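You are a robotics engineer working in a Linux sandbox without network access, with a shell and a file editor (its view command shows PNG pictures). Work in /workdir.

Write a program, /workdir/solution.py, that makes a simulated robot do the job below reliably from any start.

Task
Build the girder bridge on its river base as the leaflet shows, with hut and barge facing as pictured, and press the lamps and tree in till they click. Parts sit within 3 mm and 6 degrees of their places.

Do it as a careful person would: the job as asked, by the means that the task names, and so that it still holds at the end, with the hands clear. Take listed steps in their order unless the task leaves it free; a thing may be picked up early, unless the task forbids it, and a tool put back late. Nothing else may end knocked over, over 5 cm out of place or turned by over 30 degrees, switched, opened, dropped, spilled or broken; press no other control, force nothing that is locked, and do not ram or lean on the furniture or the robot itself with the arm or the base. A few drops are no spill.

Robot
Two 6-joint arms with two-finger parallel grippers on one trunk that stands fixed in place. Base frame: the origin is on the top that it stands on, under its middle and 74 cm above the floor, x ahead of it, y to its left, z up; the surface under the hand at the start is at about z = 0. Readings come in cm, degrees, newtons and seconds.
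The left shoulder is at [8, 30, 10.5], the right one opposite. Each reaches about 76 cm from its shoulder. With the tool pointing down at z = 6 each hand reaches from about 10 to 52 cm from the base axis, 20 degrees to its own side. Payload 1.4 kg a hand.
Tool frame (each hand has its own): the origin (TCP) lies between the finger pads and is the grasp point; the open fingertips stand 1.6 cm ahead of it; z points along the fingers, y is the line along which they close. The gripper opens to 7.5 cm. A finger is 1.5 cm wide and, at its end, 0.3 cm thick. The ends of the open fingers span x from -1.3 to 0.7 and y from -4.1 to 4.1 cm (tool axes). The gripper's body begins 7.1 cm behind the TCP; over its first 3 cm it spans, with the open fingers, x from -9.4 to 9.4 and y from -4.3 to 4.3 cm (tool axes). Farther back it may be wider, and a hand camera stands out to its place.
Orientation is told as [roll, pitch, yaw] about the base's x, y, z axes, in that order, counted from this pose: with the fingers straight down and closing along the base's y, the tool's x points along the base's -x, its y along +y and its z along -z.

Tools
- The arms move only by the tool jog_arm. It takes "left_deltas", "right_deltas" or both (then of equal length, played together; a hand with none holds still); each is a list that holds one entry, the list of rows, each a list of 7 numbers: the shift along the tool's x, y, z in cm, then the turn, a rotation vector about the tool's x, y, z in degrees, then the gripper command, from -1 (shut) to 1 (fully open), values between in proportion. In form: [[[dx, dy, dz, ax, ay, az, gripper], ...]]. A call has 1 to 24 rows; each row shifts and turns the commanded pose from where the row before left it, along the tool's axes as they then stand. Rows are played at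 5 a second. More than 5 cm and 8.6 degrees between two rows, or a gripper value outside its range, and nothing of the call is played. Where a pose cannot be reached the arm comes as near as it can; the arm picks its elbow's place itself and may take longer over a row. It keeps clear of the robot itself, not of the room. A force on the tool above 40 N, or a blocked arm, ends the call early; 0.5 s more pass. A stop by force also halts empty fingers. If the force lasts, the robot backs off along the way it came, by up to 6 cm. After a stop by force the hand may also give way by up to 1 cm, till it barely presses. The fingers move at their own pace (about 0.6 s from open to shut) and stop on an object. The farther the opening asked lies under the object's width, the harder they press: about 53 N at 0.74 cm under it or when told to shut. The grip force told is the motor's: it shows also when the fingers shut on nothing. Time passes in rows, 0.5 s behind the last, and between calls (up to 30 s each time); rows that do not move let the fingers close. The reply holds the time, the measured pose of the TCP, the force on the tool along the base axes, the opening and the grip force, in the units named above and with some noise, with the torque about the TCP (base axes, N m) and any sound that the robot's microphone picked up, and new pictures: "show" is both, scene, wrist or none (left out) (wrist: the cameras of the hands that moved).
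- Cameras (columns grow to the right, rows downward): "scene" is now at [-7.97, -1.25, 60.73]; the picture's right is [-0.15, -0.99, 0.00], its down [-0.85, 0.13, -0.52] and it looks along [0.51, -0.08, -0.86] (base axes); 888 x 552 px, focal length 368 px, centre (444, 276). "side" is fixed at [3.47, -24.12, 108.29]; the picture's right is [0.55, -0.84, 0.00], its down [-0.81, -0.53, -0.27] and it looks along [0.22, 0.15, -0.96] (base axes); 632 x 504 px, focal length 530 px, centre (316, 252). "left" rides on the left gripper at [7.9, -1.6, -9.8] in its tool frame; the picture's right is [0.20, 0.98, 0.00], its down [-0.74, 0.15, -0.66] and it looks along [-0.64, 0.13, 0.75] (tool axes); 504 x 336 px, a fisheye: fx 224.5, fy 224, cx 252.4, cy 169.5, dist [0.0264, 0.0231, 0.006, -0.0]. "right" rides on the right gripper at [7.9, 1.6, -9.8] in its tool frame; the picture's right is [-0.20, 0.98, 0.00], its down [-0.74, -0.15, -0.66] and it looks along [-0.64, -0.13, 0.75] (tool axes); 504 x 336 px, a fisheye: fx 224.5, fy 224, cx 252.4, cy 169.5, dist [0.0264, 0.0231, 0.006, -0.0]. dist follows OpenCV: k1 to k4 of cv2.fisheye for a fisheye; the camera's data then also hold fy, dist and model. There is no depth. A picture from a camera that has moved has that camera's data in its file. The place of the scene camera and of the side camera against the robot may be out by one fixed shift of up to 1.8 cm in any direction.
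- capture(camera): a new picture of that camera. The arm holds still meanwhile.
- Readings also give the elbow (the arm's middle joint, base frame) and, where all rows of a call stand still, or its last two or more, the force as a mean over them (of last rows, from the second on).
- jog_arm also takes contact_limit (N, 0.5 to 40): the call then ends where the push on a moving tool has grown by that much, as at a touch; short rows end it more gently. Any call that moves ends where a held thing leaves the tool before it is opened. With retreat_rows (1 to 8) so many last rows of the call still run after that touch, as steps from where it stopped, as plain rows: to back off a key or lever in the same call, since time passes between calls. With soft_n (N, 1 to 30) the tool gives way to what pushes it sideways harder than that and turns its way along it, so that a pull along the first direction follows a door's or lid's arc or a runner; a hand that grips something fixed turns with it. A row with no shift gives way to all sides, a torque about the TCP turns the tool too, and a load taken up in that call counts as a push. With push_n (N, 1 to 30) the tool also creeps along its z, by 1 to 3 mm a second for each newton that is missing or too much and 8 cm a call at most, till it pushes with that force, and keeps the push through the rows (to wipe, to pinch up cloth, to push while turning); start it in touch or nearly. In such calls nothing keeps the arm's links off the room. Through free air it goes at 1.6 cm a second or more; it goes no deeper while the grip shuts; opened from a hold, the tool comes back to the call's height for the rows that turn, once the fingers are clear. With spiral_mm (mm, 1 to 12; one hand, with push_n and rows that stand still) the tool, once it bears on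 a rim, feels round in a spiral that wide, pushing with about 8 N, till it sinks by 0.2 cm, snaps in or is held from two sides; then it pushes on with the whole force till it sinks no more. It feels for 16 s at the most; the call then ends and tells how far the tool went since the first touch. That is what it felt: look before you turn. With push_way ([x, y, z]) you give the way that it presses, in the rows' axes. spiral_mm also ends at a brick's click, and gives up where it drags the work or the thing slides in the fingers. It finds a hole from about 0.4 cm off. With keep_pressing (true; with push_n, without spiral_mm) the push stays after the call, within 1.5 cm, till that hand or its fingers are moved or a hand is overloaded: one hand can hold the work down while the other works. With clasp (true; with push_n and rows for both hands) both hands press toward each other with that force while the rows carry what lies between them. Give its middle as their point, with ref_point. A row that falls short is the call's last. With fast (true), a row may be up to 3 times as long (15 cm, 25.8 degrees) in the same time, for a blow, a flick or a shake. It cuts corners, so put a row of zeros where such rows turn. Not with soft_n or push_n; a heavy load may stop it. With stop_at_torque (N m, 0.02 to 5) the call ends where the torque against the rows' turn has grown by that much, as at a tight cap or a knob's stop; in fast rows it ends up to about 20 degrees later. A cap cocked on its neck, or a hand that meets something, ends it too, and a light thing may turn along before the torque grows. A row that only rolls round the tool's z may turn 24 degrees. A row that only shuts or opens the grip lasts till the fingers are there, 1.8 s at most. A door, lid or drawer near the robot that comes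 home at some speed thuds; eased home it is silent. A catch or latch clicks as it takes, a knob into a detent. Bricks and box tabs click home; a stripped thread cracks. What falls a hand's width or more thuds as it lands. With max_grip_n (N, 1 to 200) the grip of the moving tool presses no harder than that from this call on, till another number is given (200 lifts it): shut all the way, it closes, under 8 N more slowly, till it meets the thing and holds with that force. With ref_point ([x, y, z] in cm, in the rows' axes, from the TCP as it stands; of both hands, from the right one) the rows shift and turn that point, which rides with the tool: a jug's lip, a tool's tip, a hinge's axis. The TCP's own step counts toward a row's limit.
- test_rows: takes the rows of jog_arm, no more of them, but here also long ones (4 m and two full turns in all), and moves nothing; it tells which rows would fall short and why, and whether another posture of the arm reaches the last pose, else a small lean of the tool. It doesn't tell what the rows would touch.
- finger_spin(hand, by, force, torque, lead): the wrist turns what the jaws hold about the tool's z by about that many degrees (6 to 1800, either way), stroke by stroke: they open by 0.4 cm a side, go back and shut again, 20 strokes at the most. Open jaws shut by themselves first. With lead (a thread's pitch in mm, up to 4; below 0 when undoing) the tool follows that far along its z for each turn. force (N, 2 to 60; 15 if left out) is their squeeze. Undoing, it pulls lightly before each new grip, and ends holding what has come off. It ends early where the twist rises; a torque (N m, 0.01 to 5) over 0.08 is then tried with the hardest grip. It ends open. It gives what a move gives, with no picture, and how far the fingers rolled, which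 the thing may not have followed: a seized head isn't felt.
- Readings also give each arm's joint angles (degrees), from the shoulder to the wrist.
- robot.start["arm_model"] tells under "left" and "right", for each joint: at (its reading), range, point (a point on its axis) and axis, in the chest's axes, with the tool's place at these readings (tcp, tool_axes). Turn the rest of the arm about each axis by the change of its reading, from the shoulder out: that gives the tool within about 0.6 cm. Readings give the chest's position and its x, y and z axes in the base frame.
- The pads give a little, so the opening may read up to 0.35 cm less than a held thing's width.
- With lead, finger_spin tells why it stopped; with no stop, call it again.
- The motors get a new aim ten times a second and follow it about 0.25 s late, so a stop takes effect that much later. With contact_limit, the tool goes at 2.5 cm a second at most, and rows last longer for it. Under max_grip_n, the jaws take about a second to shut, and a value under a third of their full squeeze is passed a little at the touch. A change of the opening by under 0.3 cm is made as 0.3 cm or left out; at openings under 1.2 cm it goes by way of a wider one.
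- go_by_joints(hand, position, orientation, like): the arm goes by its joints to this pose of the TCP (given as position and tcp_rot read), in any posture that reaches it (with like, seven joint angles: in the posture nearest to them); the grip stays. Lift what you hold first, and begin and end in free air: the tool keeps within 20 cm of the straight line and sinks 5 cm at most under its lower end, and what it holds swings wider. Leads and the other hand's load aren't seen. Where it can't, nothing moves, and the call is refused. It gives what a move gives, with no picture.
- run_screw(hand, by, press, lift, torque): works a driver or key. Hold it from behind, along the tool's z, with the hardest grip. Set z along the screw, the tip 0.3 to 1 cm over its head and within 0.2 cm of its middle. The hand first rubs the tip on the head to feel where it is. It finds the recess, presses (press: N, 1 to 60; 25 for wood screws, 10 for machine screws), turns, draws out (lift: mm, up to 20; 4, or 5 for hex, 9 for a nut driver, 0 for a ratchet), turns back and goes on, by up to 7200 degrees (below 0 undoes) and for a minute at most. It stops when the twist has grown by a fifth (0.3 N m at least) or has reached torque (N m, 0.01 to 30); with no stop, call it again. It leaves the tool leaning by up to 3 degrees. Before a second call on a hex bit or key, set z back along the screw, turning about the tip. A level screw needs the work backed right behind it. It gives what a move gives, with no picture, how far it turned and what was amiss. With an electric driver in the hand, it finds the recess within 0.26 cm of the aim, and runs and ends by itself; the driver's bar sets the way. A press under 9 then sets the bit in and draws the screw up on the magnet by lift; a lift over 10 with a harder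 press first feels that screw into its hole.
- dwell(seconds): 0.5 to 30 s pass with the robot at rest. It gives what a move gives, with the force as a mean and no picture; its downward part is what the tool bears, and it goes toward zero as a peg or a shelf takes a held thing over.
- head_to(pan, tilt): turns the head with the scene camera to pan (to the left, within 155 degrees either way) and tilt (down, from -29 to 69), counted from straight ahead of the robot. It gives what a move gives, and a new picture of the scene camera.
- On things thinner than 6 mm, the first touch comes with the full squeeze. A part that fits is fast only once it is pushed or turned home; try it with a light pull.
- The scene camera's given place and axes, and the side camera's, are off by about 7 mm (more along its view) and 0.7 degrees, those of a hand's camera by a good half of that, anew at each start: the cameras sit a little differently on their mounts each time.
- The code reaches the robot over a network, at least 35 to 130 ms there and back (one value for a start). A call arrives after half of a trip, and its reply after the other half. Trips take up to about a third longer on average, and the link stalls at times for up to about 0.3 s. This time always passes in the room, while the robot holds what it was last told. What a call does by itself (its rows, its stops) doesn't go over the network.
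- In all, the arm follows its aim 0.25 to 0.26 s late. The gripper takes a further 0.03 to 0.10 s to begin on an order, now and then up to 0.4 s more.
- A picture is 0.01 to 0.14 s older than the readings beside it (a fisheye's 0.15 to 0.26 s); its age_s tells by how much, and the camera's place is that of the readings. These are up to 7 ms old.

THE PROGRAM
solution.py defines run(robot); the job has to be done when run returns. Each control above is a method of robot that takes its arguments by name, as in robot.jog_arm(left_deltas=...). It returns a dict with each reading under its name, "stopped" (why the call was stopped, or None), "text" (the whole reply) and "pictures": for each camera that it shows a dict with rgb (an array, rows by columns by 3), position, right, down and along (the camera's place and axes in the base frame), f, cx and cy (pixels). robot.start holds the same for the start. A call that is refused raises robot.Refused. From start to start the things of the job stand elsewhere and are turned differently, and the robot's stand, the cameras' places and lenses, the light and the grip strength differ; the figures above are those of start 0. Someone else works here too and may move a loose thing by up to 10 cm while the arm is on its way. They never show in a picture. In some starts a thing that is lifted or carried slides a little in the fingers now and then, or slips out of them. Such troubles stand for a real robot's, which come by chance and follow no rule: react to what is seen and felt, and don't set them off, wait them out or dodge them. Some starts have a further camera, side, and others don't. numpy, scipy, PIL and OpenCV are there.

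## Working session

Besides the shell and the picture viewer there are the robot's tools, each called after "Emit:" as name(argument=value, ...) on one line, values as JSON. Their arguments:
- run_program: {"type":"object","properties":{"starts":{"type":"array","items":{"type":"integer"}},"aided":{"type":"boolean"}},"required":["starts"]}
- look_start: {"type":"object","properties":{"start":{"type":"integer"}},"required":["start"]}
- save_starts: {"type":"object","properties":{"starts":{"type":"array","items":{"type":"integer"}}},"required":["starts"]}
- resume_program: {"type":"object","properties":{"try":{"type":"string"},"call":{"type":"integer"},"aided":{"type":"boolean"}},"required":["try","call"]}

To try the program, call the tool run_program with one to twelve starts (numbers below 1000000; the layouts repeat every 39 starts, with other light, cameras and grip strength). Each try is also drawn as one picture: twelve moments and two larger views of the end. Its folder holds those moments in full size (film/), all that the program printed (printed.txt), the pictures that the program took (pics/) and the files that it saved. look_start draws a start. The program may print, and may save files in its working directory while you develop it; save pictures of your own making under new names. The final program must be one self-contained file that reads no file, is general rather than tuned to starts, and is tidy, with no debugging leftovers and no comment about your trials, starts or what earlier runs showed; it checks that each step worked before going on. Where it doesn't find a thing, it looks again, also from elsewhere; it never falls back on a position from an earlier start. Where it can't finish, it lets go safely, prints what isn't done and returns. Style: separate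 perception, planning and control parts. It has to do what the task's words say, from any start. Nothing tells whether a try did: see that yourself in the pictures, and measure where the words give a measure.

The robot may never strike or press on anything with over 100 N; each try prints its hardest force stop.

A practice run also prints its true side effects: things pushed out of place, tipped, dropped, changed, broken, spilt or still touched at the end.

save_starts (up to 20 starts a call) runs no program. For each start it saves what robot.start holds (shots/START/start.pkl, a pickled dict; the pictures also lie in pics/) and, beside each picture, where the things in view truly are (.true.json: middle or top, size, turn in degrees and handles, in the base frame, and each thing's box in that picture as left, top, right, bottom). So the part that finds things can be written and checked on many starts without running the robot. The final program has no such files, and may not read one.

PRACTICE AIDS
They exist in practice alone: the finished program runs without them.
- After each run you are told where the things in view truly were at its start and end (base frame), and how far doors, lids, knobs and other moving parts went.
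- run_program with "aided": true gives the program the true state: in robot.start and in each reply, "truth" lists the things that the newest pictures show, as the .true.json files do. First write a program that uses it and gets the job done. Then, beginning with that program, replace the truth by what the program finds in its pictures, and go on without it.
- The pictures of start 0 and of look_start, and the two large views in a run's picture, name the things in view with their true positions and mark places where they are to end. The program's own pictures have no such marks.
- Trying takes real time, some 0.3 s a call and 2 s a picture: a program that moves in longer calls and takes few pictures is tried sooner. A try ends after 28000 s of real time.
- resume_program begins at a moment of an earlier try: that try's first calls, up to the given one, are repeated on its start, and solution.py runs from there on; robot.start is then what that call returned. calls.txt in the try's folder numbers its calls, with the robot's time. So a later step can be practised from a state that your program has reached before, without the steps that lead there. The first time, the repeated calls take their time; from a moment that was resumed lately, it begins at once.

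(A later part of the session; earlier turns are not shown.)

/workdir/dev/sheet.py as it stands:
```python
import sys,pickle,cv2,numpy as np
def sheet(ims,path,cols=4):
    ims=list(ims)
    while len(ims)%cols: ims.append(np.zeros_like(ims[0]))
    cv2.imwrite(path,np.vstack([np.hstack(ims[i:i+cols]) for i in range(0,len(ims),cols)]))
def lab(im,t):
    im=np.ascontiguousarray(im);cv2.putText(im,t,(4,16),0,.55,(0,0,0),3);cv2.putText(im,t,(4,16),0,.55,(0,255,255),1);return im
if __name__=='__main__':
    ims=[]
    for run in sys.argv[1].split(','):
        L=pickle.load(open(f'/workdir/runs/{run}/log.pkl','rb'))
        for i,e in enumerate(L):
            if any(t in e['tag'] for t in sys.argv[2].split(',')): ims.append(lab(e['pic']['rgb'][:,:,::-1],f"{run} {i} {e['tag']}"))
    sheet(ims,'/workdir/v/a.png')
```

```bash
cd /workdir; cat src/c_arm.py src/d_view.py
```

```text
class Arm:
    """Kinematics of one arm, with a model of how far it truly is from what its motors tell.

    The error model is a shift and turn of the arm's foot, an offset and a sag for each joint, and a shift and
    turn of the camera on its mount. It is learned from pictures of the base and of the arm's own fingers.
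    """

    UPPER, FORE, KINK, WRIST = 26.4, math.hypot(24.5, 6), math.atan2(6, 24.5), 7.4
    TOOL = np.array([4.4, 0, 16.63])
    MASSES = ((1, (0, 0, 13.2), 1.2), (2, (-3, 0, 12.2), 1.0), (3, (0, 0, 2.2), 0.45), (4, (0, 0, 0), 0.4),
              (5, (-4, 0, -10), 0.8))
    FOOT, OFFSET, SAG, MOUNT = slice(0, 6), slice(6, 12), slice(12, 18), slice(18, 24)
    USUAL = np.concatenate([[0, 0, 0, 0, -DEG, 0], np.array([0, 0.6, -0.6, 0, 0, 0]) * DEG,
                            np.array([0, 0.035, 0.09, 0.25, 0.95, 1.0]) * DEG, np.zeros(6)])
    SPREAD = np.concatenate([[1.2, 1.2, 0.3], np.array([0.3, 0.4, 0.5]) * DEG,
                             np.array([0.8, 0.5, 0.5, 2, 2.5, 2]) * DEG,
                             np.array([0.01, 0.02, 0.06, 0.1, 0.3, 1.0]) * DEG, [0.4] * 3, [0.5 * DEG] * 3])

    def __init__(self, hand, told_mount):
        self.hand, self.side, self.told_mount = hand, 1 if hand == "left" else -1, told_mount
        self.foot = shift(5.98, 30 * self.side + 0.01, 10.5)
        self.low = np.array([-173 if hand == "left" else -148, -88, 30, -88, -88, -118]) * DEG
        self.high = np.array([148 if hand == "left" else 173, 118, 175, 88, 88, 118]) * DEG
        self.errors = self.USUAL.copy()
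        self.sightings, self.finger_sightings = [], []
        self.covariance = np.diag(self.SPREAD ** 2)

    def told_links(self, joints):
        """The frames of the six links, the last one being the tool's, for one or many sets of joint angles."""
        q = np.moveaxis(np.asarray(joints, float), -1, 0)
        steps = (turn(2, q[0]), shift(x=2) @ turn(1, q[1]), shift(z=self.UPPER) @ turn(1, q[2]),
                 shift(-6, 0, 24.5) @ turn(1, q[3]), shift(z=self.WRIST) @ turn(0, q[4]),
                 turn(2, q[5]) @ shift(*self.TOOL))
        return np.stack(list(itertools.accumulate(steps, np.matmul, initial=self.foot))[1:], axis=-3)

    def told_tool(self, joints):
        return self.told_links(joints)[..., 5, :, :]

    def told_joints(self, tool):
        """Inverse kinematics for one or many poses; not-a-number where the pose is too far."""
        rotation = tool[..., :3, :3]
        centre = tool[..., :3, 3] - rotation @ self.TOOL - self.foot[:3, 3]
        swing = np.arctan2(centre[..., 1], centre[..., 0])
        local = turn(2, -swing)[..., :3, :3] @ rotation
        lean = -np.arcsin(np.clip(local[..., 1, 2], -1, 1))
        pitch = np.arctan2(local[..., 0, 2], local[..., 2, 2]) % (2 * math.pi)
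        rest = (turn(0, -lean) @ turn(1, -pitch))[..., :3, :3] @ local
        out = np.hypot(centre[..., 0], centre[..., 1]) - 2 - self.WRIST * np.sin(pitch)
        up = centre[..., 2] - self.WRIST * np.cos(pitch)
        cosine = (out ** 2 + up ** 2 - self.UPPER ** 2 - self.FORE ** 2) / (2 * self.UPPER * self.FORE)
        elbow = np.arccos(np.where(np.abs(cosine) < 1, cosine, np.nan))
        shoulder = np.arctan2(out, up) - np.arctan2(self.FORE * np.sin(elbow), self.UPPER + self.FORE * cosine)
        return np.stack([swing, shoulder, elbow + self.KINK, pitch - shoulder - elbow - self.KINK, lean,
                         np.arctan2(rest[..., 1, 0], rest[..., 0, 0])], axis=-1)

    def _slack(self, joints, errors):
        """True minus told joint angles."""
        links = self.told_links(joints)
        torque, weight, moment = np.zeros(np.shape(joints)), 0.0, 0.0
        for number, place, mass in self.MASSES[::-1]:
            link = links[..., number, :3, :]
            weight, moment = weight + 0.098 * mass, moment + 0.098 * mass * (link @ (*place, 1))
            lever, axis = moment - weight * link[..., 3], link[..., (2, 1, 1, 1, 0, 2)[number]]
            torque[..., number] = lever[..., 0] * axis[..., 1] - lever[..., 1] * axis[..., 0]
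        return errors[self.OFFSET] + errors[self.SAG] * torque

    def _stand(self, errors):
        return self.foot @ twist(errors[self.FOOT]) @ inverse(self.foot)

    def links(self, joints, errors=None):
        """Where the links truly are at these told joint angles."""
        errors = self.errors if errors is None else errors
        return self._stand(errors) @ self.told_links(joints + self._slack(joints, errors))

    def tool(self, joints):
        return self.links(joints)[..., 5, :, :]

    def joints_for(self, tool):
        """The told joint angles at which the tool truly has this pose."""
        true = self.told_joints(inverse(self._stand(self.errors)) @ tool)
        return true - self._slack(true - self.errors[self.OFFSET], self.errors)

    def leeway(self, joints):
        """The angle left to the nearest joint limit."""
        return np.nan_to_num(np.minimum(joints - self.low, self.high - joints).min(axis=-1), nan=-1.0)

    @property
    def mount(self):
        return self.told_mount @ twist(self.errors[self.MOUNT])

    def camera(self, joints, told_pose, errors=None):
        """The true pose of the camera for a picture that was told to be taken from told_pose."""
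        errors = self.errors if errors is None else errors
        drift = self.links(joints, errors)[..., 5, :, :] @ inverse(self.told_tool(joints))
        return drift @ told_pose @ twist(errors[self.MOUNT])

    def _camera_slopes(self, joints, told_pose):
        """The camera poses, and how they move in their own axes with each error."""
        poses = self.camera(joints, told_pose)
        moved = [small_twist(inverse(poses) @ self.camera(joints, told_pose, self.errors + step)) / 1e-5
                 for step in np.eye(len(self.errors)) * 1e-5]
        return poses, np.stack(moved, axis=-1)

    def camera_doubt(self, joints, told_pose):
        """The covariance of the camera's pose in its own axes."""
        slopes = self._camera_slopes(joints, told_pose)[1]
        return slopes @ self.covariance @ slopes.T + doubt_of(0.05, 0.1)

    def learn_camera(self, joints, told_pose, seen_pose, information):
        """Takes in where a picture shows the camera to have been; information is in the camera's axes."""
        weight = np.linalg.inv(np.linalg.inv(information / 2 + np.eye(6) * 1e-3) + doubt_of(0.04, 0.06))
        self.sightings = [old for old in self.sightings if np.abs(old[0] - joints).max() > 3 * DEG][-120:]
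        self.sightings.append((joints, told_pose, seen_pose, weight))
        self._solve()

    def learn_mount(self, seen_mount, information):
        """Takes in where a picture shows the camera to sit against the fingers."""
        weight = np.linalg.inv(np.linalg.inv(information / 4 + np.eye(6) * 1e-3) + doubt_of(0.06, 0.15))
        self.finger_sightings.append((untwist(inverse(self.told_mount) @ seen_mount), weight))
        self._solve()

    def _solve(self):
        """Robust least squares over all sightings."""
        for _ in range(6):
            terms = [(np.eye(24)[self.MOUNT], seen - self.errors[self.MOUNT], weight)
                     for seen, weight in self.finger_sightings]
            if self.sightings:
                joints, told, seen, weights = (np.array(column) for column in zip(*self.sightings))
                poses, slopes = self._camera_slopes(joints, told)
                terms += zip(slopes, small_twist(inverse(poses) @ seen), weights)
            information, pull = np.diag(self.SPREAD ** -2), (self.USUAL - self.errors) / self.SPREAD ** 2
            for slopes, miss, weight in terms:
                weighted = slopes.T @ weight / math.sqrt(1 + miss @ weight @ miss / 12)
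                information, pull = information + weighted @ slopes, pull + weighted @ miss
            self.covariance = np.linalg.inv(information)
            step = self.covariance @ pull
            self.errors = self.errors + step
            if step @ pull < 0.3:
                break


# ======================================================================================================
# Perception
# ======================================================================================================

class View:
    """One picture with its lens and the pose from which it was taken."""

    OPPONENT = np.array([[0.58, 0.58, 0.58], [1.2, -1.2, 0.0], [0.7, 0.7, -1.4]], np.float32)

    def __init__(self, picture):
        self.rgb = np.asarray(picture["rgb"], np.uint8)
        self.size = np.array(self.rgb.shape[1::-1])
        self.focal = np.array([picture["f"], picture.get("fy", picture["f"])], float)
        self.middle = np.array([picture["cx"], picture["cy"]], float) - 0.5
        self.fisheye = picture.get("model") == "fisheye"
        self.angles = np.linspace(0, 1.5, 1500)
        if self.fisheye:
            self.radii = self.angles * np.polyval([*picture["dist"][3::-1], 1], self.angles ** 2)
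        else:
            self.radii = np.tan(self.angles)
        left, _, right = np.linalg.svd(np.array([picture["right"], picture["down"], picture["along"]], float).T)
        self.pose = self.told_pose = frame(left @ right, picture["position"])

    @property
    def eye(self):
        return self.pose[:3, 3]

    def project(self, points):
        local = (points - self.eye) @ self.pose[:3, :3]
        off_axis = np.hypot(local[..., 0], local[..., 1]) + 1e-9
        radius = np.interp(np.arctan2(off_axis, local[..., 2]), self.angles, self.radii)
        return local[..., :2] * (radius / off_axis)[..., None] * self.focal + self.middle

    def rays(self, pixels):
        flat = (pixels - self.middle) / self.focal
        radius = np.hypot(flat[..., 0], flat[..., 1]) + 1e-9
        angle = np.interp(radius, self.radii, self.angles)
        local = np.concatenate([flat * (np.sin(angle) / radius)[..., None], np.cos(angle)[..., None]], axis=-1)
        return local @ self.pose[:3, :3].T

    def covers(self, pixels, margin=3.0):
        inside = np.all((pixels > margin) & (pixels < self.size - 1 - margin), axis=-1)
        if self.fisheye:
            inside &= np.linalg.norm(pixels - self.middle, axis=-1) < self.size[0] / 2 - margin
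        return inside

    def sample(self, pixels, blur=0.0):
        image = self.rgb.astype(np.float32)
        if blur > 0:
            image = cv2.GaussianBlur(image, (0, 0), blur)
        return cv2.remap(image, pixels.astype(np.float32), None, cv2.INTER_CUBIC, borderMode=cv2.BORDER_REPLICATE)


def shade(paint, upward):
    """The colour that a paint is expected to have on a face of that slope."""
    light = np.clip(upward, 0, 1)[..., None] ** 0.8
    return COLOURS[paint, 0] * light + COLOURS[paint, 1] * (1 - light)


class Edges:
    """The visible edges of one body in one view, and how well the picture matches each at offsets across it."""

    TAPS, REACH = 10, 16
    SMOOTH = cv2.getGaussianKernel(7, 1.35).T.astype(np.float32)

    def __init__(self, view, shape, pose, others, coarseness=1.0, most=420):
        self.step = 0.5 * coarseness
        bodies = [(shape, pose)] + list(others)
        local, along = self._spread(view, shape, pose, bodies, coarseness, most)
        self.count = len(local)
        if not self.count:
            return
        pixels = view.project(apply(pose, local))
        tangent = unit(view.project(apply(pose, local + 0.01 * along)) - pixels)
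        normal = np.stack([-tangent[:, 1], tangent[:, 0]], axis=1)
        expected, usable = self._expect(view, bodies, pixels, normal)
        self.count = int(usable.sum())
        if not self.count:
            return
        self.source, self.share = self.source[usable], self.share[usable]
        local, self.pixels, self.normal = local[usable], pixels[usable], normal[usable]
        self.match = self._compare(view, expected[usable], tangent[usable], coarseness)
        moved = view.project(apply(pose, local[:, None] + 0.01 * np.eye(3))) - self.pixels[:, None]
        slope = np.einsum("nij,nj->ni", moved, self.normal) / 0.01
        self.jacobian = np.hstack([slope, np.cross(local, slope)])
        self.weight = 1 / (1 + np.bincount(self.source)[self.source] / 14)

    def _spread(self, view, shape, pose, bodies, coarseness, most):
        """Points evenly spread over the edges that the camera can see."""
        sight = apply(inverse(pose), view.eye) - shape.edges.mean(axis=1)
        facing = np.einsum("nij,nj->ni", shape.edge_normals, sight) >= 0
        sharp = np.einsum("ni,ni->n", shape.edge_normals[:, 0], shape.edge_normals[:, 1]) < 0.8
        along = shape.edges[:, 1] - shape.edges[:, 0]
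        length = np.linalg.norm(np.cross(along, sight), axis=1) / np.sum(sight ** 2, axis=1) * view.focal[0]
        length = np.minimum(length, 900) * (facing.any(axis=1) & (sharp | ~facing.all(axis=1)))
        counts = np.floor(length / (3.0 * coarseness) + 0.4).astype(int)
        source = np.repeat(np.arange(len(counts)), counts)
        share = (np.arange(len(source)) - (np.cumsum(counts) - counts)[source] + 0.5) / counts[source]
        local = shape.edges[source, 0] + share[:, None] * along[source]
        points = apply(pose, local)
        keep = np.flatnonzero(view.covers(view.project(points), 3 * coarseness))
        sight = points[keep] - view.eye
        distance = np.linalg.norm(sight, axis=1)
        keep = keep[cast(bodies, view.eye, sight / distance[:, None])[0] * (distance - 0.03) < 1]
        if len(keep) > most:
            keep = keep[np.linspace(0, len(keep) - 1, most).astype(int)]
        self.source, self.share = source[keep], share[keep]
        return local[keep], unit(along[source[keep]])

    def _expect(self, view, bodies, pixels, normal):
        """The colour steps that the body's own edges should make along a short line across each point."""
        across = (np.arange(self.TAPS) - (self.TAPS - 1) / 2) * self.step
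        rays = view.rays(pixels[:, None] + across[:, None] * normal[:, None]).reshape(-1, 3)
        nearness, owner, paint, upward = (a.reshape(-1, self.TAPS) for a in cast(bodies, view.eye, rays))
        steps = np.diff(shade(paint, upward) @ View.OPPONENT.T, axis=1)
        distance = 1 / (nearness + 1e-6) - 0.25 * (owner == 0)
        own = np.where(distance[:, 1:] < distance[:, :-1], owner[:, 1:], owner[:, :-1]) == 0
        steps *= own[..., None]
        usable = np.linalg.norm(steps[:, self.TAPS // 2 - 1], axis=1) > 22
        padded = np.pad(steps, ((0, 0), (1, 1), (0, 0))).astype(np.float32)
        return cv2.filter2D(padded, -1, self.SMOOTH, borderType=cv2.BORDER_CONSTANT), usable

    def _compare(self, view, expected, tangent, coarseness):
        width = expected.shape[1]
        half = self.REACH + (width + 1) // 2
        across = (np.arange(2 * half) - half + 0.5) * self.step
        lines = self.pixels[:, None] + across[:, None] * self.normal[:, None]
        sideways = np.array([-1.0, 0, 1.0])[:, None, None, None] * coarseness * tangent[:, None]
        colours = view.sample((lines + sideways).reshape(-1, 2 * half, 2), 0.55 * math.sqrt(coarseness ** 2 - 1))
        steps = np.diff(colours.reshape(3, -1, 2 * half, 3).mean(axis=0) @ View.OPPONENT.T, axis=1)
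        taper = np.hanning(width + 4)[2:-2].astype(np.float32)
        windows = np.lib.stride_tricks.sliding_window_view
        product = np.einsum("nocw,nwc->no", windows(steps, width, axis=1), expected * taper[:, None])
        seen = windows(np.sum(steps ** 2, axis=2), width, axis=1) @ taper
        wanted = (np.sum(expected ** 2, axis=2) @ taper)[:, None]
        return np.maximum(product / np.sqrt(wanted * (seen + 25 + 0.05 * wanted)), 0) ** 2

    def score(self, twists, blur):
        """How well the picture agrees with each of many small moves of the body."""
        table = cv2.GaussianBlur(self.match, (0, 1), blur) * (1 + blur / 2.5) ** 0.8 if blur else self.match
        table = np.pad(table, ((0, 0), (1, 1)), constant_values=0.1)
        offsets = (twists @ self.jacobian.T / self.step + self.REACH + 1.5).astype(int)
        return table.ravel()[np.clip(offsets, 0, table.shape[1] - 1) + np.arange(self.count) * table.shape[1]] @ self.weight

    def peaks(self, move):
        """For each point: the offset in pixels of the nearest matching edge, and how far it is to be trusted."""
        aim = self.jacobian @ move / self.step + self.REACH
        before, here, after = self.match[:, :-2], self.match[:, 1:-1], self.match[:, 2:]
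        bend = np.minimum(before + after - 2 * here, -1e-6)
        place = np.arange(1, 2 * self.REACH) + np.clip((before - after) / (2 * bend), -1, 1)
        trust = ((here >= before) & (here > after)) * here / (1 + ((place - aim[:, None]) / 1.8) ** 2) ** 2
        rows, best = np.arange(self.count), trust.argmax(axis=1)
        return (place[rows, best] - self.REACH) * self.step, trust[rows, best]


class Fit:
    """A body's pose fitted to its edges in some views, starting from a guess and that guess's covariance.

    sights are (view, other bodies) pairs. The result has pose, information (what the pictures alone tell,
    in the body's axes), covariance, quality (0 to 1) and support (the number of edge points).
    """

    PIXEL_NOISE = 0.5

    def __init__(self, shape, guess, doubt, sights, levels=(1.0, 1.0), start=None, most=420):
        self.pose = guess if start is None else start
        self.information, self.covariance, self.quality, self.support = np.zeros((6, 6)), doubt, 0.0, 0
        self.pull = np.zeros(6)
        stiffness = np.linalg.inv(doubt)
        for number, level in enumerate(levels):
            found = [Edges(view, shape, self.pose, others, level, most) for view, others in sights]
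            self.edges = [edges for edges in found if edges.count]
            self.support = sum(edges.count for edges in self.edges)
            if self.support < 6:
                self.quality = 0.0
                continue
            home = untwist(inverse(self.pose) @ guess)
            searching = number == 0 or level != levels[number - 1]
            move = self._search(home, doubt * 0.3 ** number, stiffness) if searching else np.zeros(6)
            self.pose = self.pose @ twist(self._settle(move, home, stiffness))

    def _search(self, home, doubt, stiffness):
        """A narrowing random search for the move that suits the pictures best."""
        mean, spread = np.zeros(6), doubt
        for blur in (3.0, 2.2, 1.5, 1.0, 0.6):
            moves = mean + RANDOM.standard_normal((260, 6)) @ np.linalg.cholesky(spread).T
            moves[0], moves[1] = mean, 0
            scores = sum(edges.score(moves, blur) for edges in self.edges)
            scores -= 0.25 * np.sum((moves - home) @ stiffness * (moves - home), axis=1)
            best = moves[np.argsort(-scores)[:16]]
            mean = best[:5].mean(axis=0)
            spread = (best - mean).T @ (best - mean) / len(best) + 0.02 * spread
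        return best[0]

    def _settle(self, move, home, stiffness):
        """Robust least squares on the nearest matching edges."""
        for _ in range(5):
            information, pull, agreement, total = np.zeros((6, 6)), np.zeros(6), 0.0, 0.0
            for edges in self.edges:
                offsets, trust = edges.peaks(move)
                weighted = edges.jacobian.T * (trust * edges.weight / (2 * edges.step * self.PIXEL_NOISE) ** 2)
                information, pull = information + weighted @ edges.jacobian, pull + weighted @ offsets
                agreement, total = agreement + trust @ edges.weight, total + edges.weight.sum()
            self.covariance = np.linalg.inv(information + stiffness)
            move = self.covariance @ (pull + stiffness @ home)
        self.information, self.pull, self.quality = information, pull - information @ move, agreement / total
        return move
```

```bash
cd /workdir; cat dev/env.py dev/t11.py dev/ex0.py; cat dev/run3.py 2>/dev/null | head -80
```

```text
import sys,glob;sys.path[:0]=['/workdir/dev','/workdir']
for f in sorted(glob.glob('/workdir/src/*.py')): exec(compile(open(f).read(),f,'exec'))
import pickle,time,kin0
from sheet import sheet,lab
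np.set_printoptions(precision=3,suppress=True,linewidth=200,legacy='1.25')
def load(run): return pickle.load(open(f'/workdir/runs/{run}/log.pkl','rb'))
def wire(im,v,bodies,z=1,col=(0,255,255),off=(0,0)):
    for S,P in bodies:
        E=apply(P,S.edges[:,:1]+(S.edges[:,1:]-S.edges[:,:1])*np.linspace(0,1,6)[:,None]);ok=((E-v.eye)@v.pose[:3,2]>.5).all(1)
        cv2.polylines(im,list(np.round(((v.project(E[ok])-off+.5)*z-.5)*16).astype(np.int32)),False,col,1,cv2.LINE_AA,4)
    return im
from ba import *
B=model('base');BO=model('board');out={}
for run,ky in(('004_start1',5),('004_start5',25),('005_start4',-10),('005_start8',15),('005_start20',-5),('005_start26',25),('005_start36',-15)):
    L=load(run);K=shift(42.2,ky,0);out[run]=[]
    for h in HANDS:
        E=[(i,e) for i,e in enumerate(L) if e['cam']==h and not e['tag'].startswith(('sweep','early','grip'))]
        if not E: continue
        arm=Arm(h,inverse(kin0.pose(E[0][1]['r'],h))@View(E[0][1]['pic']).pose);log=[];t=time.time()
        for n,(i,e) in enumerate(sorted(E,key=lambda x:x[1]['tag']!='base')):
            v=View(e['pic']);q=arm.told_joints(kin0.pose(e['r'],h));v.pose=arm.camera(q,v.told_pose);tool=v.pose@inverse(arm.mount)
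            A=adjoint(inverse(K)@v.pose);cd=arm.camera_doubt(q,v.told_pose);px=np.sqrt(np.trace(cd[3:,3:])+np.trace(cd[:3,:3])/400)*224
            f=max((Fit(B,K,A@cd@A.T*2,[(v,[(TABLE,K),(BO,K),(hand0(7.5),tool)])],(5,3,1.7,1,1) if px>3 else (2,1,1)) for _ in range(3 if px>3 else 1)),key=lambda f:f.quality)
            if f.quality>.42 and f.support>120:
                seen=K@inverse(f.pose)@v.pose;A=adjoint(inverse(K)@seen);arm.learn_camera(q,v.told_pose,seen,A.T@f.information@A)
                log.append('%.0f:%.2f'%(px,np.linalg.norm((seen@inverse(arm.mount)-tool)[:3,3])));v.pose=seen
            if n<8:
                tool=v.pose@inverse(arm.mount);A=adjoint(arm.mount)
                g=Fit(model('hand'),tool,A@(arm.covariance[18:,18:]*2+doubt_of(.05,.1))@A.T,[(v,[(TABLE,K),(BO,K),(B,K),(PALM,tool)])],(4,2,1,1))
                if g.quality>.45: m=inverse(g.pose)@v.pose;A=adjoint(m);arm.learn_mount(m,A.T@g.information@A)
        print(run,h,round(time.time()-t,1),*log);print('   ',arm.errors[:12]/np.r_[1,1,1,[DEG]*9],arm.errors[18:]/[1,1,1,DEG,DEG,DEG])
        for i,e in E:
            v=View(e['pic']);q=arm.told_joints(kin0.pose(e['r'],h));C=inverse(K)@arm.camera(q,v.told_pose);out[run].append((i,C,C@inverse(arm.mount)))
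pickle.dump(out,open('cams.pkl','wb'))
import pickle,time
CAM={'left':T(Rot.from_rotvec([-34.36,-27.96,74.69],degrees=True).as_matrix(),[7.87,-1.63,-9.81]),'right':T(Rot.from_rotvec([-29.52,-36.22,96.8],degrees=True).as_matrix(),[7.88,1.63,-9.74])}
def grid(xs,ys,zs): return np.array(np.meshgrid(xs,ys,zs)).reshape(3,-1).T
HP=np.vstack([grid([-1.3,.7],[-4.1,4.1],[1.6,0]),grid([-3,1],[-4.5,4.5],[-2,-4]),grid([-6,-2,1],[-6,6],[-6]),grid(np.linspace(-9.4,0,4),np.linspace(-6,6,5),[-7.1,-10]),grid([3,6,9.6],[-3.5,0,3.5],[-7.8,-12.5])])
class W: boxes=[];other={}
def box(c,s,R=None): W.boxes.append((np.array(c,float),np.array(s)/2,np.eye(3) if R is None else R))
def body(q,h):
    M,(s,e,w,c)=fk(q,h,True)
    P=[ap(M,HP)];r=[np.zeros(len(HP))]
    for a,b,n,rad in((s+.6*(e-s),e,3,5),(e,w,6,6),(w,c,3,4.5),(c,ap(M,[-4.4,0,-11]),3,4)):
        P.append(np.linspace(a,b,n));r.append(np.full(n,rad))
    return np.vstack(P),np.concatenate(r)
def clear(q,h):
    P,r=body(q,h)
    C=np.array([b[0] for b in W.boxes]);S=np.array([b[1] for b in W.boxes]);R=np.array([b[2] for b in W.boxes])
    D=np.abs((P[None]-C[:,None])@R)-S[:,None]
    d=np.linalg.norm(np.maximum(D,0),axis=2)+np.minimum(D.max(2),0)-r
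    Po,ro=W.other[h]
    return min(d.min(),(np.linalg.norm(P[:,None]-Po,axis=2)-r[:,None]-ro).min()-1)
def free(a,b,h,m):
    n=int(np.abs(a-b).max()/.03)+2
    return all(clear(q,h)>m for q in np.linspace(a,b,n))
rng=np.random.default_rng(0)
def plan(a,b,h,m=1.6):
    m=min(m,clear(a,h)-.1,clear(b,h)-.1)
    if free(a,b,h,m): return [a,b]
    lo,hi=lim(h)
    for i in range(60):
        u=np.array([0,-1,-.6,.3,0,0])*rng.uniform(.1,.45)
        p=[a,np.clip(a+u+rng.normal(0,.004*i,6),lo+.05,hi-.05),np.clip(b+u+rng.normal(0,.004*i,6),lo+.05,hi-.05),b]
        if all(free(x,y,h,m) for x,y in zip(p,p[1:])): return p
class Bot:
    def __init__(s,robot): s.robot=robot;s.r=robot.start;s.g={'left':1,'right':1};s.log=[]
    def sync(s):
        W.other={'left':body(joints(s.r,'right'),'right'),'right':body(joints(s.r,'left'),'left')}
    def rows(s,h,Ms,**k):
        rows=[]
        for A,B in zip(Ms,Ms[1:]):
            D=inv(A)@B;rows.append([*map(float,D[:3,3]),*map(float,Rot.from_matrix(D[:3,:3]).as_rotvec(degrees=True)),s.g[h]])
        for i in range(0,len(rows),24):
            s.r=s.robot.jog_arm(**{h+'_deltas':[rows[i:i+24]]},**k)
            if s.r['stopped']: print('STOP',s.r['stopped']);return False
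        return True
    def goq(s,h,q,sp=2.):
        s.sync();p=plan(joints(s.r,h),q,h)
        if p is None: print('no path');return False
        Q=np.vstack([np.linspace(a,b,200) for a,b in zip(p,p[1:])]);F=[fk(x,h) for x in Q]
        c=np.r_[0,np.cumsum([max(np.linalg.norm(A[:3,3]-B[:3,3])/4,np.degrees(Rot.from_matrix(A[:3,:3].T@B[:3,:3]).magnitude())/8) for A,B in zip(F,F[1:])])]
        n=int(c[-1]/sp*1.3)+2;u=np.linspace(0,1,n+1);u=.5*u+.25*(1-np.cos(np.pi*u))
        Ms=[fk(np.array([np.interp(x*c[-1],c,Q[:,j]) for j in range(6)]),h) for x in u]
        t=time.time();t0=s.r['time_s'];ok=s.rows(h,Ms,fast=True)
        print(h,n,'rows',round(s.r['time_s']-t0,1),round(time.time()-t,1),'err',np.round(pose(s.r,h)[:3,3]-Ms[-1][:3,3],2),np.round(np.degrees(joints(s.r,h)-q),1),s.r[h+'_ft_force'])
        return ok
    def shot(s,cam,tag=''):
        r=s.robot.capture(camera=cam)
        s.log.append(dict(cam=cam,tag=tag,pic=r['pictures'][cam],r={k:v for k,v in s.r.items() if k not in('pictures','truth')},truth=r.get('truth')))
    def save(s): pickle.dump(s.log,open('log.pkl','wb'))
def world(truth,extra=()):
    g=np.array(min([t['centre'] for t in truth if 'girder' in t['name']]));g[2]=0
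    W.boxes=[];box([30,0,-4],[300,300,10]);box(g+[15.5,-36,1.3],[16,40,2.6]);box(g+[3,-10,5.5],[10,3,11])
    box(g+[25+4.5+5,-36,15],[10,43,40],ry(.27));box([0,0,10],[14,14,20]);box([-6,0,40],[16,10,80]);box([90,0,0],[20,300,300])
    for y in(30,-30): box([6,y,6],[11,11,12])
    for t in truth:
        s=np.array(t['size']) if t['tilt']<30 else np.array([max(t['size'])]*2+[5.6])
        box(t['centre'],s+(1.5 if t['tilt']>3 else 0),rz(np.radians(t['yaw'])))
    for c,s in extra: box(c,s)
    return g
def views(h,c,dist,n,m=2.0,tries=2500,row=(-32,-12),col=20,elmin=15):
    out=[]
    for i in range(tries):
        az,el=rng.uniform(-np.pi,np.pi),np.radians(rng.uniform(elmin,88));d=np.array([np.cos(az)*np.cos(el),np.sin(az)*np.cos(el),np.sin(el)])
        z=-d;x=np.cross(z,rng.normal(size=3));x/=np.linalg.norm(x)
        R=np.array([x,np.cross(z,x),z]).T@rx(np.radians(rng.uniform(*row)))@ry(np.radians(rng.uniform(-col,col)))
        dd=rng.uniform(*dist);q=ik(T(R,c+d*dd)@inv(CAM[h]),h,4)
        if q is not None and clear(q,h)>m: out.append((dd,d,q))
        if len(out)>70: break
    if not out: return []
    out.sort(key=lambda o:o[0]);ch=[out[0]]
    while len(ch)<n: ch.append(max(out,key=lambda o:min(np.linalg.norm(o[1]-k[1]) for k in ch)-.04*o[0]))
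    return [o[2] for o in ch]
def tour(b,h,V):
    V=list(V)
    while V:
        q0=joints(b.r,h);i=min(range(len(V)),key=lambda i:np.abs((V[i][1]-q0)*[1.5,1,1,1,1,1]).sum());tag,q=V.pop(i)
        if b.goq(h,q): b.shot(h,tag)
def pairs(h,o,dirs,qh,qo):
    out=[]
    for c,d,dist in dirs:
        d=np.array(d,float)/np.linalg.norm(d);best=None
        for i in range(4000):
            s=1 if h=='left' else -1
            q=np.radians([-s*rng.uniform(10,45),rng.uniform(-30,20),rng.uniform(60,120),rng.uniform(-40,60),rng.uniform(-50,50),rng.uniform(-110,110)])
            M=fk(q,h);z=-M[:3,:3]@d
            if z[2]>-.1: continue
            x=np.cross(z,rng.normal(size=3));x/=np.linalg.norm(x)
            R=np.array([x,np.cross(z,x),z]).T@rx(np.radians(-14))
            q2=ik(T(R,ap(M,c+d*dist))@inv(CAM[o]),o,4)
            if q2 is None: continue
            cost=np.abs(q-qh).sum()+np.abs(q2-qo).sum()
            if best and cost>best[0]: continue
            W.other={h:body(q2,o),o:body(q,h)}
            if clear(q,h)>2.5 and clear(q2,o)>2.5: best=(cost,q,q2)
        if best: out.append(best[1:]);qh,qo=best[1:]
        else: print('none',d)
    return out
def run(robot):
    b=Bot(robot);tr=robot.start['truth']
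    g=np.array(min([t['centre'] for t in tr if 'girder' in t['name']]));g[2]=0
    world(tr,[(g+[0,0,4.5],[200,200,9])])
    P={'left':np.radians([10,-10,80,30,0,0]),'right':np.radians([-10,-10,80,30,0,0])}
    h='left' if g[1]>34 else 'right';o='right' if h=='left' else 'left'
    b.goq(o,P[o]);b.goq(h,P[h]);box(g+[0,0,6],[200,200,14])
    c=np.array([-1.5,0,-2]);c2=np.array([0,0,-7])
    dirs=[(c,[0,1,0],17),(c2,[0,1,0],27),(c,[.7,.7,.3],19),(c,[1,0,.3],19),(c,[.6,0,.8],19),(c,[0,0,1],19),(c,[-.7,0,.6],19),(c,[-1,0,0],21),(c2,[-1,0,0],28),(c,[-.5,-.7,.4],18),(c,[0,-1,0],17),(c2,[0,-1,0],27),(c2,[1,0,0],28)]
    for q,q2 in pairs(h,o,dirs,P[h],P[o]):
        b.goq(o,P[o]+[-.4 if o=='right' else .4,0,0,0,0,0]);b.g[h]=1
        if b.goq(h,q) and b.goq(o,q2):
            b.shot(o,'open');b.shot('scene','sc');b.g[h]=-1;b.rows(h,[np.eye(4)]*3);b.shot(o,'shut')
    b.save()
```

View /workdir/start0/pics/000_scene.png

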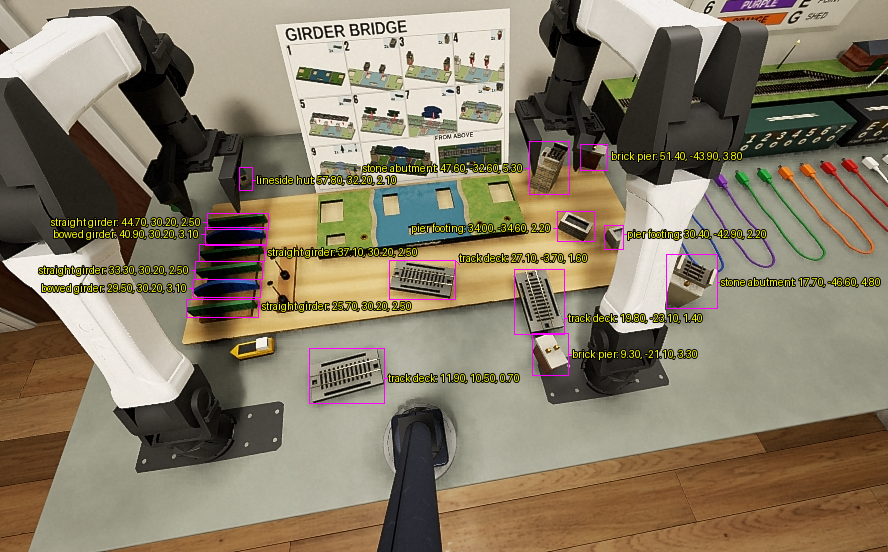

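```bash
cd /workdir; cat surv.py | head -50; cat dev/kin0.py dev/sheet.py; ls shots/5 shots/5/pics; ls runs/005_start4 runs/005_start4/pics | head -60; cat dev/run2.py | tail -50
```

```text
import json,glob,pickle
def things(s):
    seen={}
    for f in sorted(glob.glob(f'/workdir/shots/{s}/pics/*.true.json')):
        d=json.load(open(f))
        for t in d['things']:
            seen[(t['name'],tuple(t['centre']))]=t
    return [t for k,t in sorted(seen.items())]
if __name__=='__main__':
  for s in range(40):
    T=things(s)
    d=pickle.load(open(f'/workdir/shots/{s}/start.pkl','rb'))
    g=[t for t in T if 'girder' in t['name']]
    g.sort(key=lambda t:t['centre'][0])
    print(s,len(T),'side' in d['pictures'],'rack',g[0]['centre'],g[0]['yaw'],''.join(t['name'][0] for t in g),d['head pan, tilt'],d['left_position'],d['right_position'],[(t['name'].split()[-1],t['tilt']) for t in T if t['tilt']>25])
import numpy as np, math
from scipy.spatial.transform import Rotation as Rot
R0=np.diag([-1.,1,-1])
def rx(a): c,s=math.cos(a),math.sin(a); return np.array([[1,0,0],[0,c,-s],[0,s,c]])
def ry(a): c,s=math.cos(a),math.sin(a); return np.array([[c,0,s],[0,1,0],[-s,0,c]])
def rz(a): c,s=math.cos(a),math.sin(a); return np.array([[c,-s,0],[s,c,0],[0,0,1]])
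def T(R=None,p=(0,0,0)):
    M=np.eye(4)
    if R is not None: M[:3,:3]=R
    M[:3,3]=p; return M
def inv(M): return T(M[:3,:3].T,-M[:3,:3].T@M[:3,3])
def ap(M,P): return np.asarray(P)@M[:3,:3].T+M[:3,3]
def pose(r,h): return T(Rot.from_euler('xyz',r[h+'_tcp_rot'],degrees=True).as_matrix()@R0,r[h+'_position'])
def campose(p):
    R=np.array([p['right'],p['down'],p['along']]).T; u,_,v=np.linalg.svd(R); return T(u@v,p['position'])
def joints(r,h):
    q=np.radians(np.array(r[h+'_joint angles'])[[0,1,3,4,5,6]]); q[4]-=np.pi/2
    if h=='left': q[[0,4,5]]*=-1
    return q
L1,L2,OFF,L3,L4,TX=26.4,math.hypot(24.5,6),math.atan2(6,24.5),7.4,16.63,4.4
def lim(h):
    lo=np.radians([-148,-88,30,-88,-88,-118.]);hi=np.radians([173,118,175,88,88,118.])
    if h=='left': lo[0],hi[0]=-hi[0],-lo[0]
    return lo,hi
def fk(q,h,full=False):
    R1=rz(q[0]); b=np.array([5.98,30.01 if h=='left' else -29.99,10.5])
    s=b+R1@[2,0,0]; e=s+R1@ry(q[1])@[0,0,L1]; w=e+R1@ry(q[1]+q[2]-OFF)@[0,0,L2]
    R4=R1@ry(q[1]+q[2]+q[3]); c=w+R4@[0,0,L3]; R=R4@rx(q[4])@rz(q[5])
    M=T(R,c+R@[TX,0,L4])
    return (M,[s,e,w,c]) if full else M
def ik(M,h,margin=2):
    R=M[:3,:3]; c=M[:3,3]-R@[TX,0,L4]-[5.98,30.01 if h=='left' else -29.99,10.5]
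    q1=math.atan2(c[1],c[0]); Rl=rz(-q1)@R; z=Rl[:,2]
    q5=-math.asin(np.clip(z[1],-1,1)); phi=math.atan2(z[0],z[2])%(2*np.pi)
    A=(ry(phi)@rx(q5)).T@Rl; q6=math.atan2(A[1,0],A[0,0])
    r=math.hypot(c[0],c[1])-2-L3*math.sin(phi); zz=c[2]-L3*math.cos(phi)
    k=(r*r+zz*zz-L1*L1-L2*L2)/(2*L1*L2)
    if abs(k)>0.99: return None
    e=math.acos(k); q2=math.atan2(r,zz)-math.atan2(L2*math.sin(e),L1+L2*k)
    q=np.array([q1,q2,e+OFF,phi-q2-e-OFF,q5,q6]); lo,hi=lim(h); m=np.radians(margin)
    return q if np.all(q>lo+m) and np.all(q<hi-m) else None
import sys,pickle,cv2,numpy as np
def sheet(ims,path,cols=4):
    ims=list(ims)
    while len(ims)%cols: ims.append(np.zeros_like(ims[0]))
    cv2.imwrite(path,np.vstack([np.hstack(ims[i:i+cols]) for i in range(0,len(ims),cols)]))
def lab(im,t):
    im=np.ascontiguousarray(im);cv2.putText(im,t,(4,16),0,.55,(0,0,0),3);cv2.putText(im,t,(4,16),0,.55,(0,255,255),1);return im
if __name__=='__main__':
    ims=[]
    for run in sys.argv[1].split(','):
        L=pickle.load(open(f'/workdir/runs/{run}/log.pkl','rb'))
        for i,e in enumerate(L):
            if any(t in e['tag'] for t in sys.argv[2].split(',')): ims.append(lab(e['pic']['rgb'][:,:,::-1],f"{run} {i} {e['tag']}"))
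    sheet(ims,'/workdir/v/a.png')
shots/5:
pics
start.pkl

shots/5/pics:
000_left.json
000_left.png
000_left.true.json
000_right.json
000_right.png
000_right.true.json
000_scene.json
000_scene.png
000_scene.true.json
000_side.json
000_side.png
000_side.true.json
runs/005_start4:
calls.txt
film
film.png
log.pkl
pics
printed.txt
solution.py

runs/005_start4/pics:
000_left.json
000_left.png
000_right.json
000_right.png
000_scene.json
000_scene.png
000_side.json
000_side.png
003_scene.json
003_scene.png
007_right.json
007_right.png
010_right.json
010_right.png
012_right.json
012_right.png
015_right.json
015_right.png
018_right.json
018_right.png
022_right.json
022_right.png
024_right.json
024_right.png
026_right.json
026_right.png
030_right.json
030_right.png
033_right.json
033_right.png
035_right.json
035_right.png
038_right.json
038_right.png
041_right.json
041_right.png
045_right.json
045_right.png
047_right.json
047_right.png
049_right.json
049_right.png
053_right.json
053_right.png
056_right.json
056_right.png
059_right.json
059_right.png
061_right.json
061_right.png
def run(robot):
    t0=time.time();print('wall',t0)
    b=Bot(robot);tr=robot.start['truth']
    g=np.array(min([t['centre'] for t in tr if 'girder' in t['name']]));g[2]=0
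    world(tr,[(g+[0,0,4.5],[200,200,9])])
    P={'left':np.radians([75,-10,80,70,0,0]),'right':np.radians([-75,-10,80,70,0,0])}
    h='left' if g[1]>34 else 'right';o='right' if h=='left' else 'left'
    b.goq(o,P[o]);b.goq(h,P[h]);b.shot('scene');b.sync()
    c=g+[16.5,-35.2,2.6]
    V=[]
    for dy in(-10,0,10): V+=views(h,c+[0,dy,0],(20,28),7,elmin=35,tries=6000)
    def sees(q):
        p=ap(inv(fk(q,h)@CAM[h]),c);return abs(math.atan2(p[0],p[2]))<.75 and -.65<math.atan2(p[1],p[2])<-.05 and clear(q,h)>1.5 and np.all(q>lim(h)[0]+.05) and np.all(q<lim(h)[1]-.05)
    def span(q,j):
        out=[]
        for s in(-1,1):
            k=0
            while k<30 and sees(q+np.eye(6)[j]*s*(k+1)*.03): k+=1
            out.append(s*k*.03)
        return out
    qs=max(V,key=lambda q:np.prod([np.diff(span(q,j))[0] for j in range(6)]))
    while V:
        q0=joints(b.r,h);i=min(range(len(V)),key=lambda i:np.abs(V[i]-q0).sum());q=V.pop(i)
        if b.goq(h,q):
            if len(V)%3==0: b.shot(h,'early')
            b.r=robot.dwell(seconds=.7);b.shot(h,'base')
    for j in range(6):
        a=np.linspace(*span(qs,j),6)
        for d in list(a)+list(a[-2:0:-1]):
            b.goq(h,qs+np.eye(6)[j]*d,1.5);b.r=robot.dwell(seconds=.5);b.shot(h,f'sweep{j}')
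    b.goq(h,qs)
    for gr in(.5,0,-.5,-1): b.g[h]=gr;b.rows(h,[np.eye(4)]*3);b.shot(h,'grip')
    b.save()
    print('wall',time.time(),time.time()-t0);print(' \n'*900)
```

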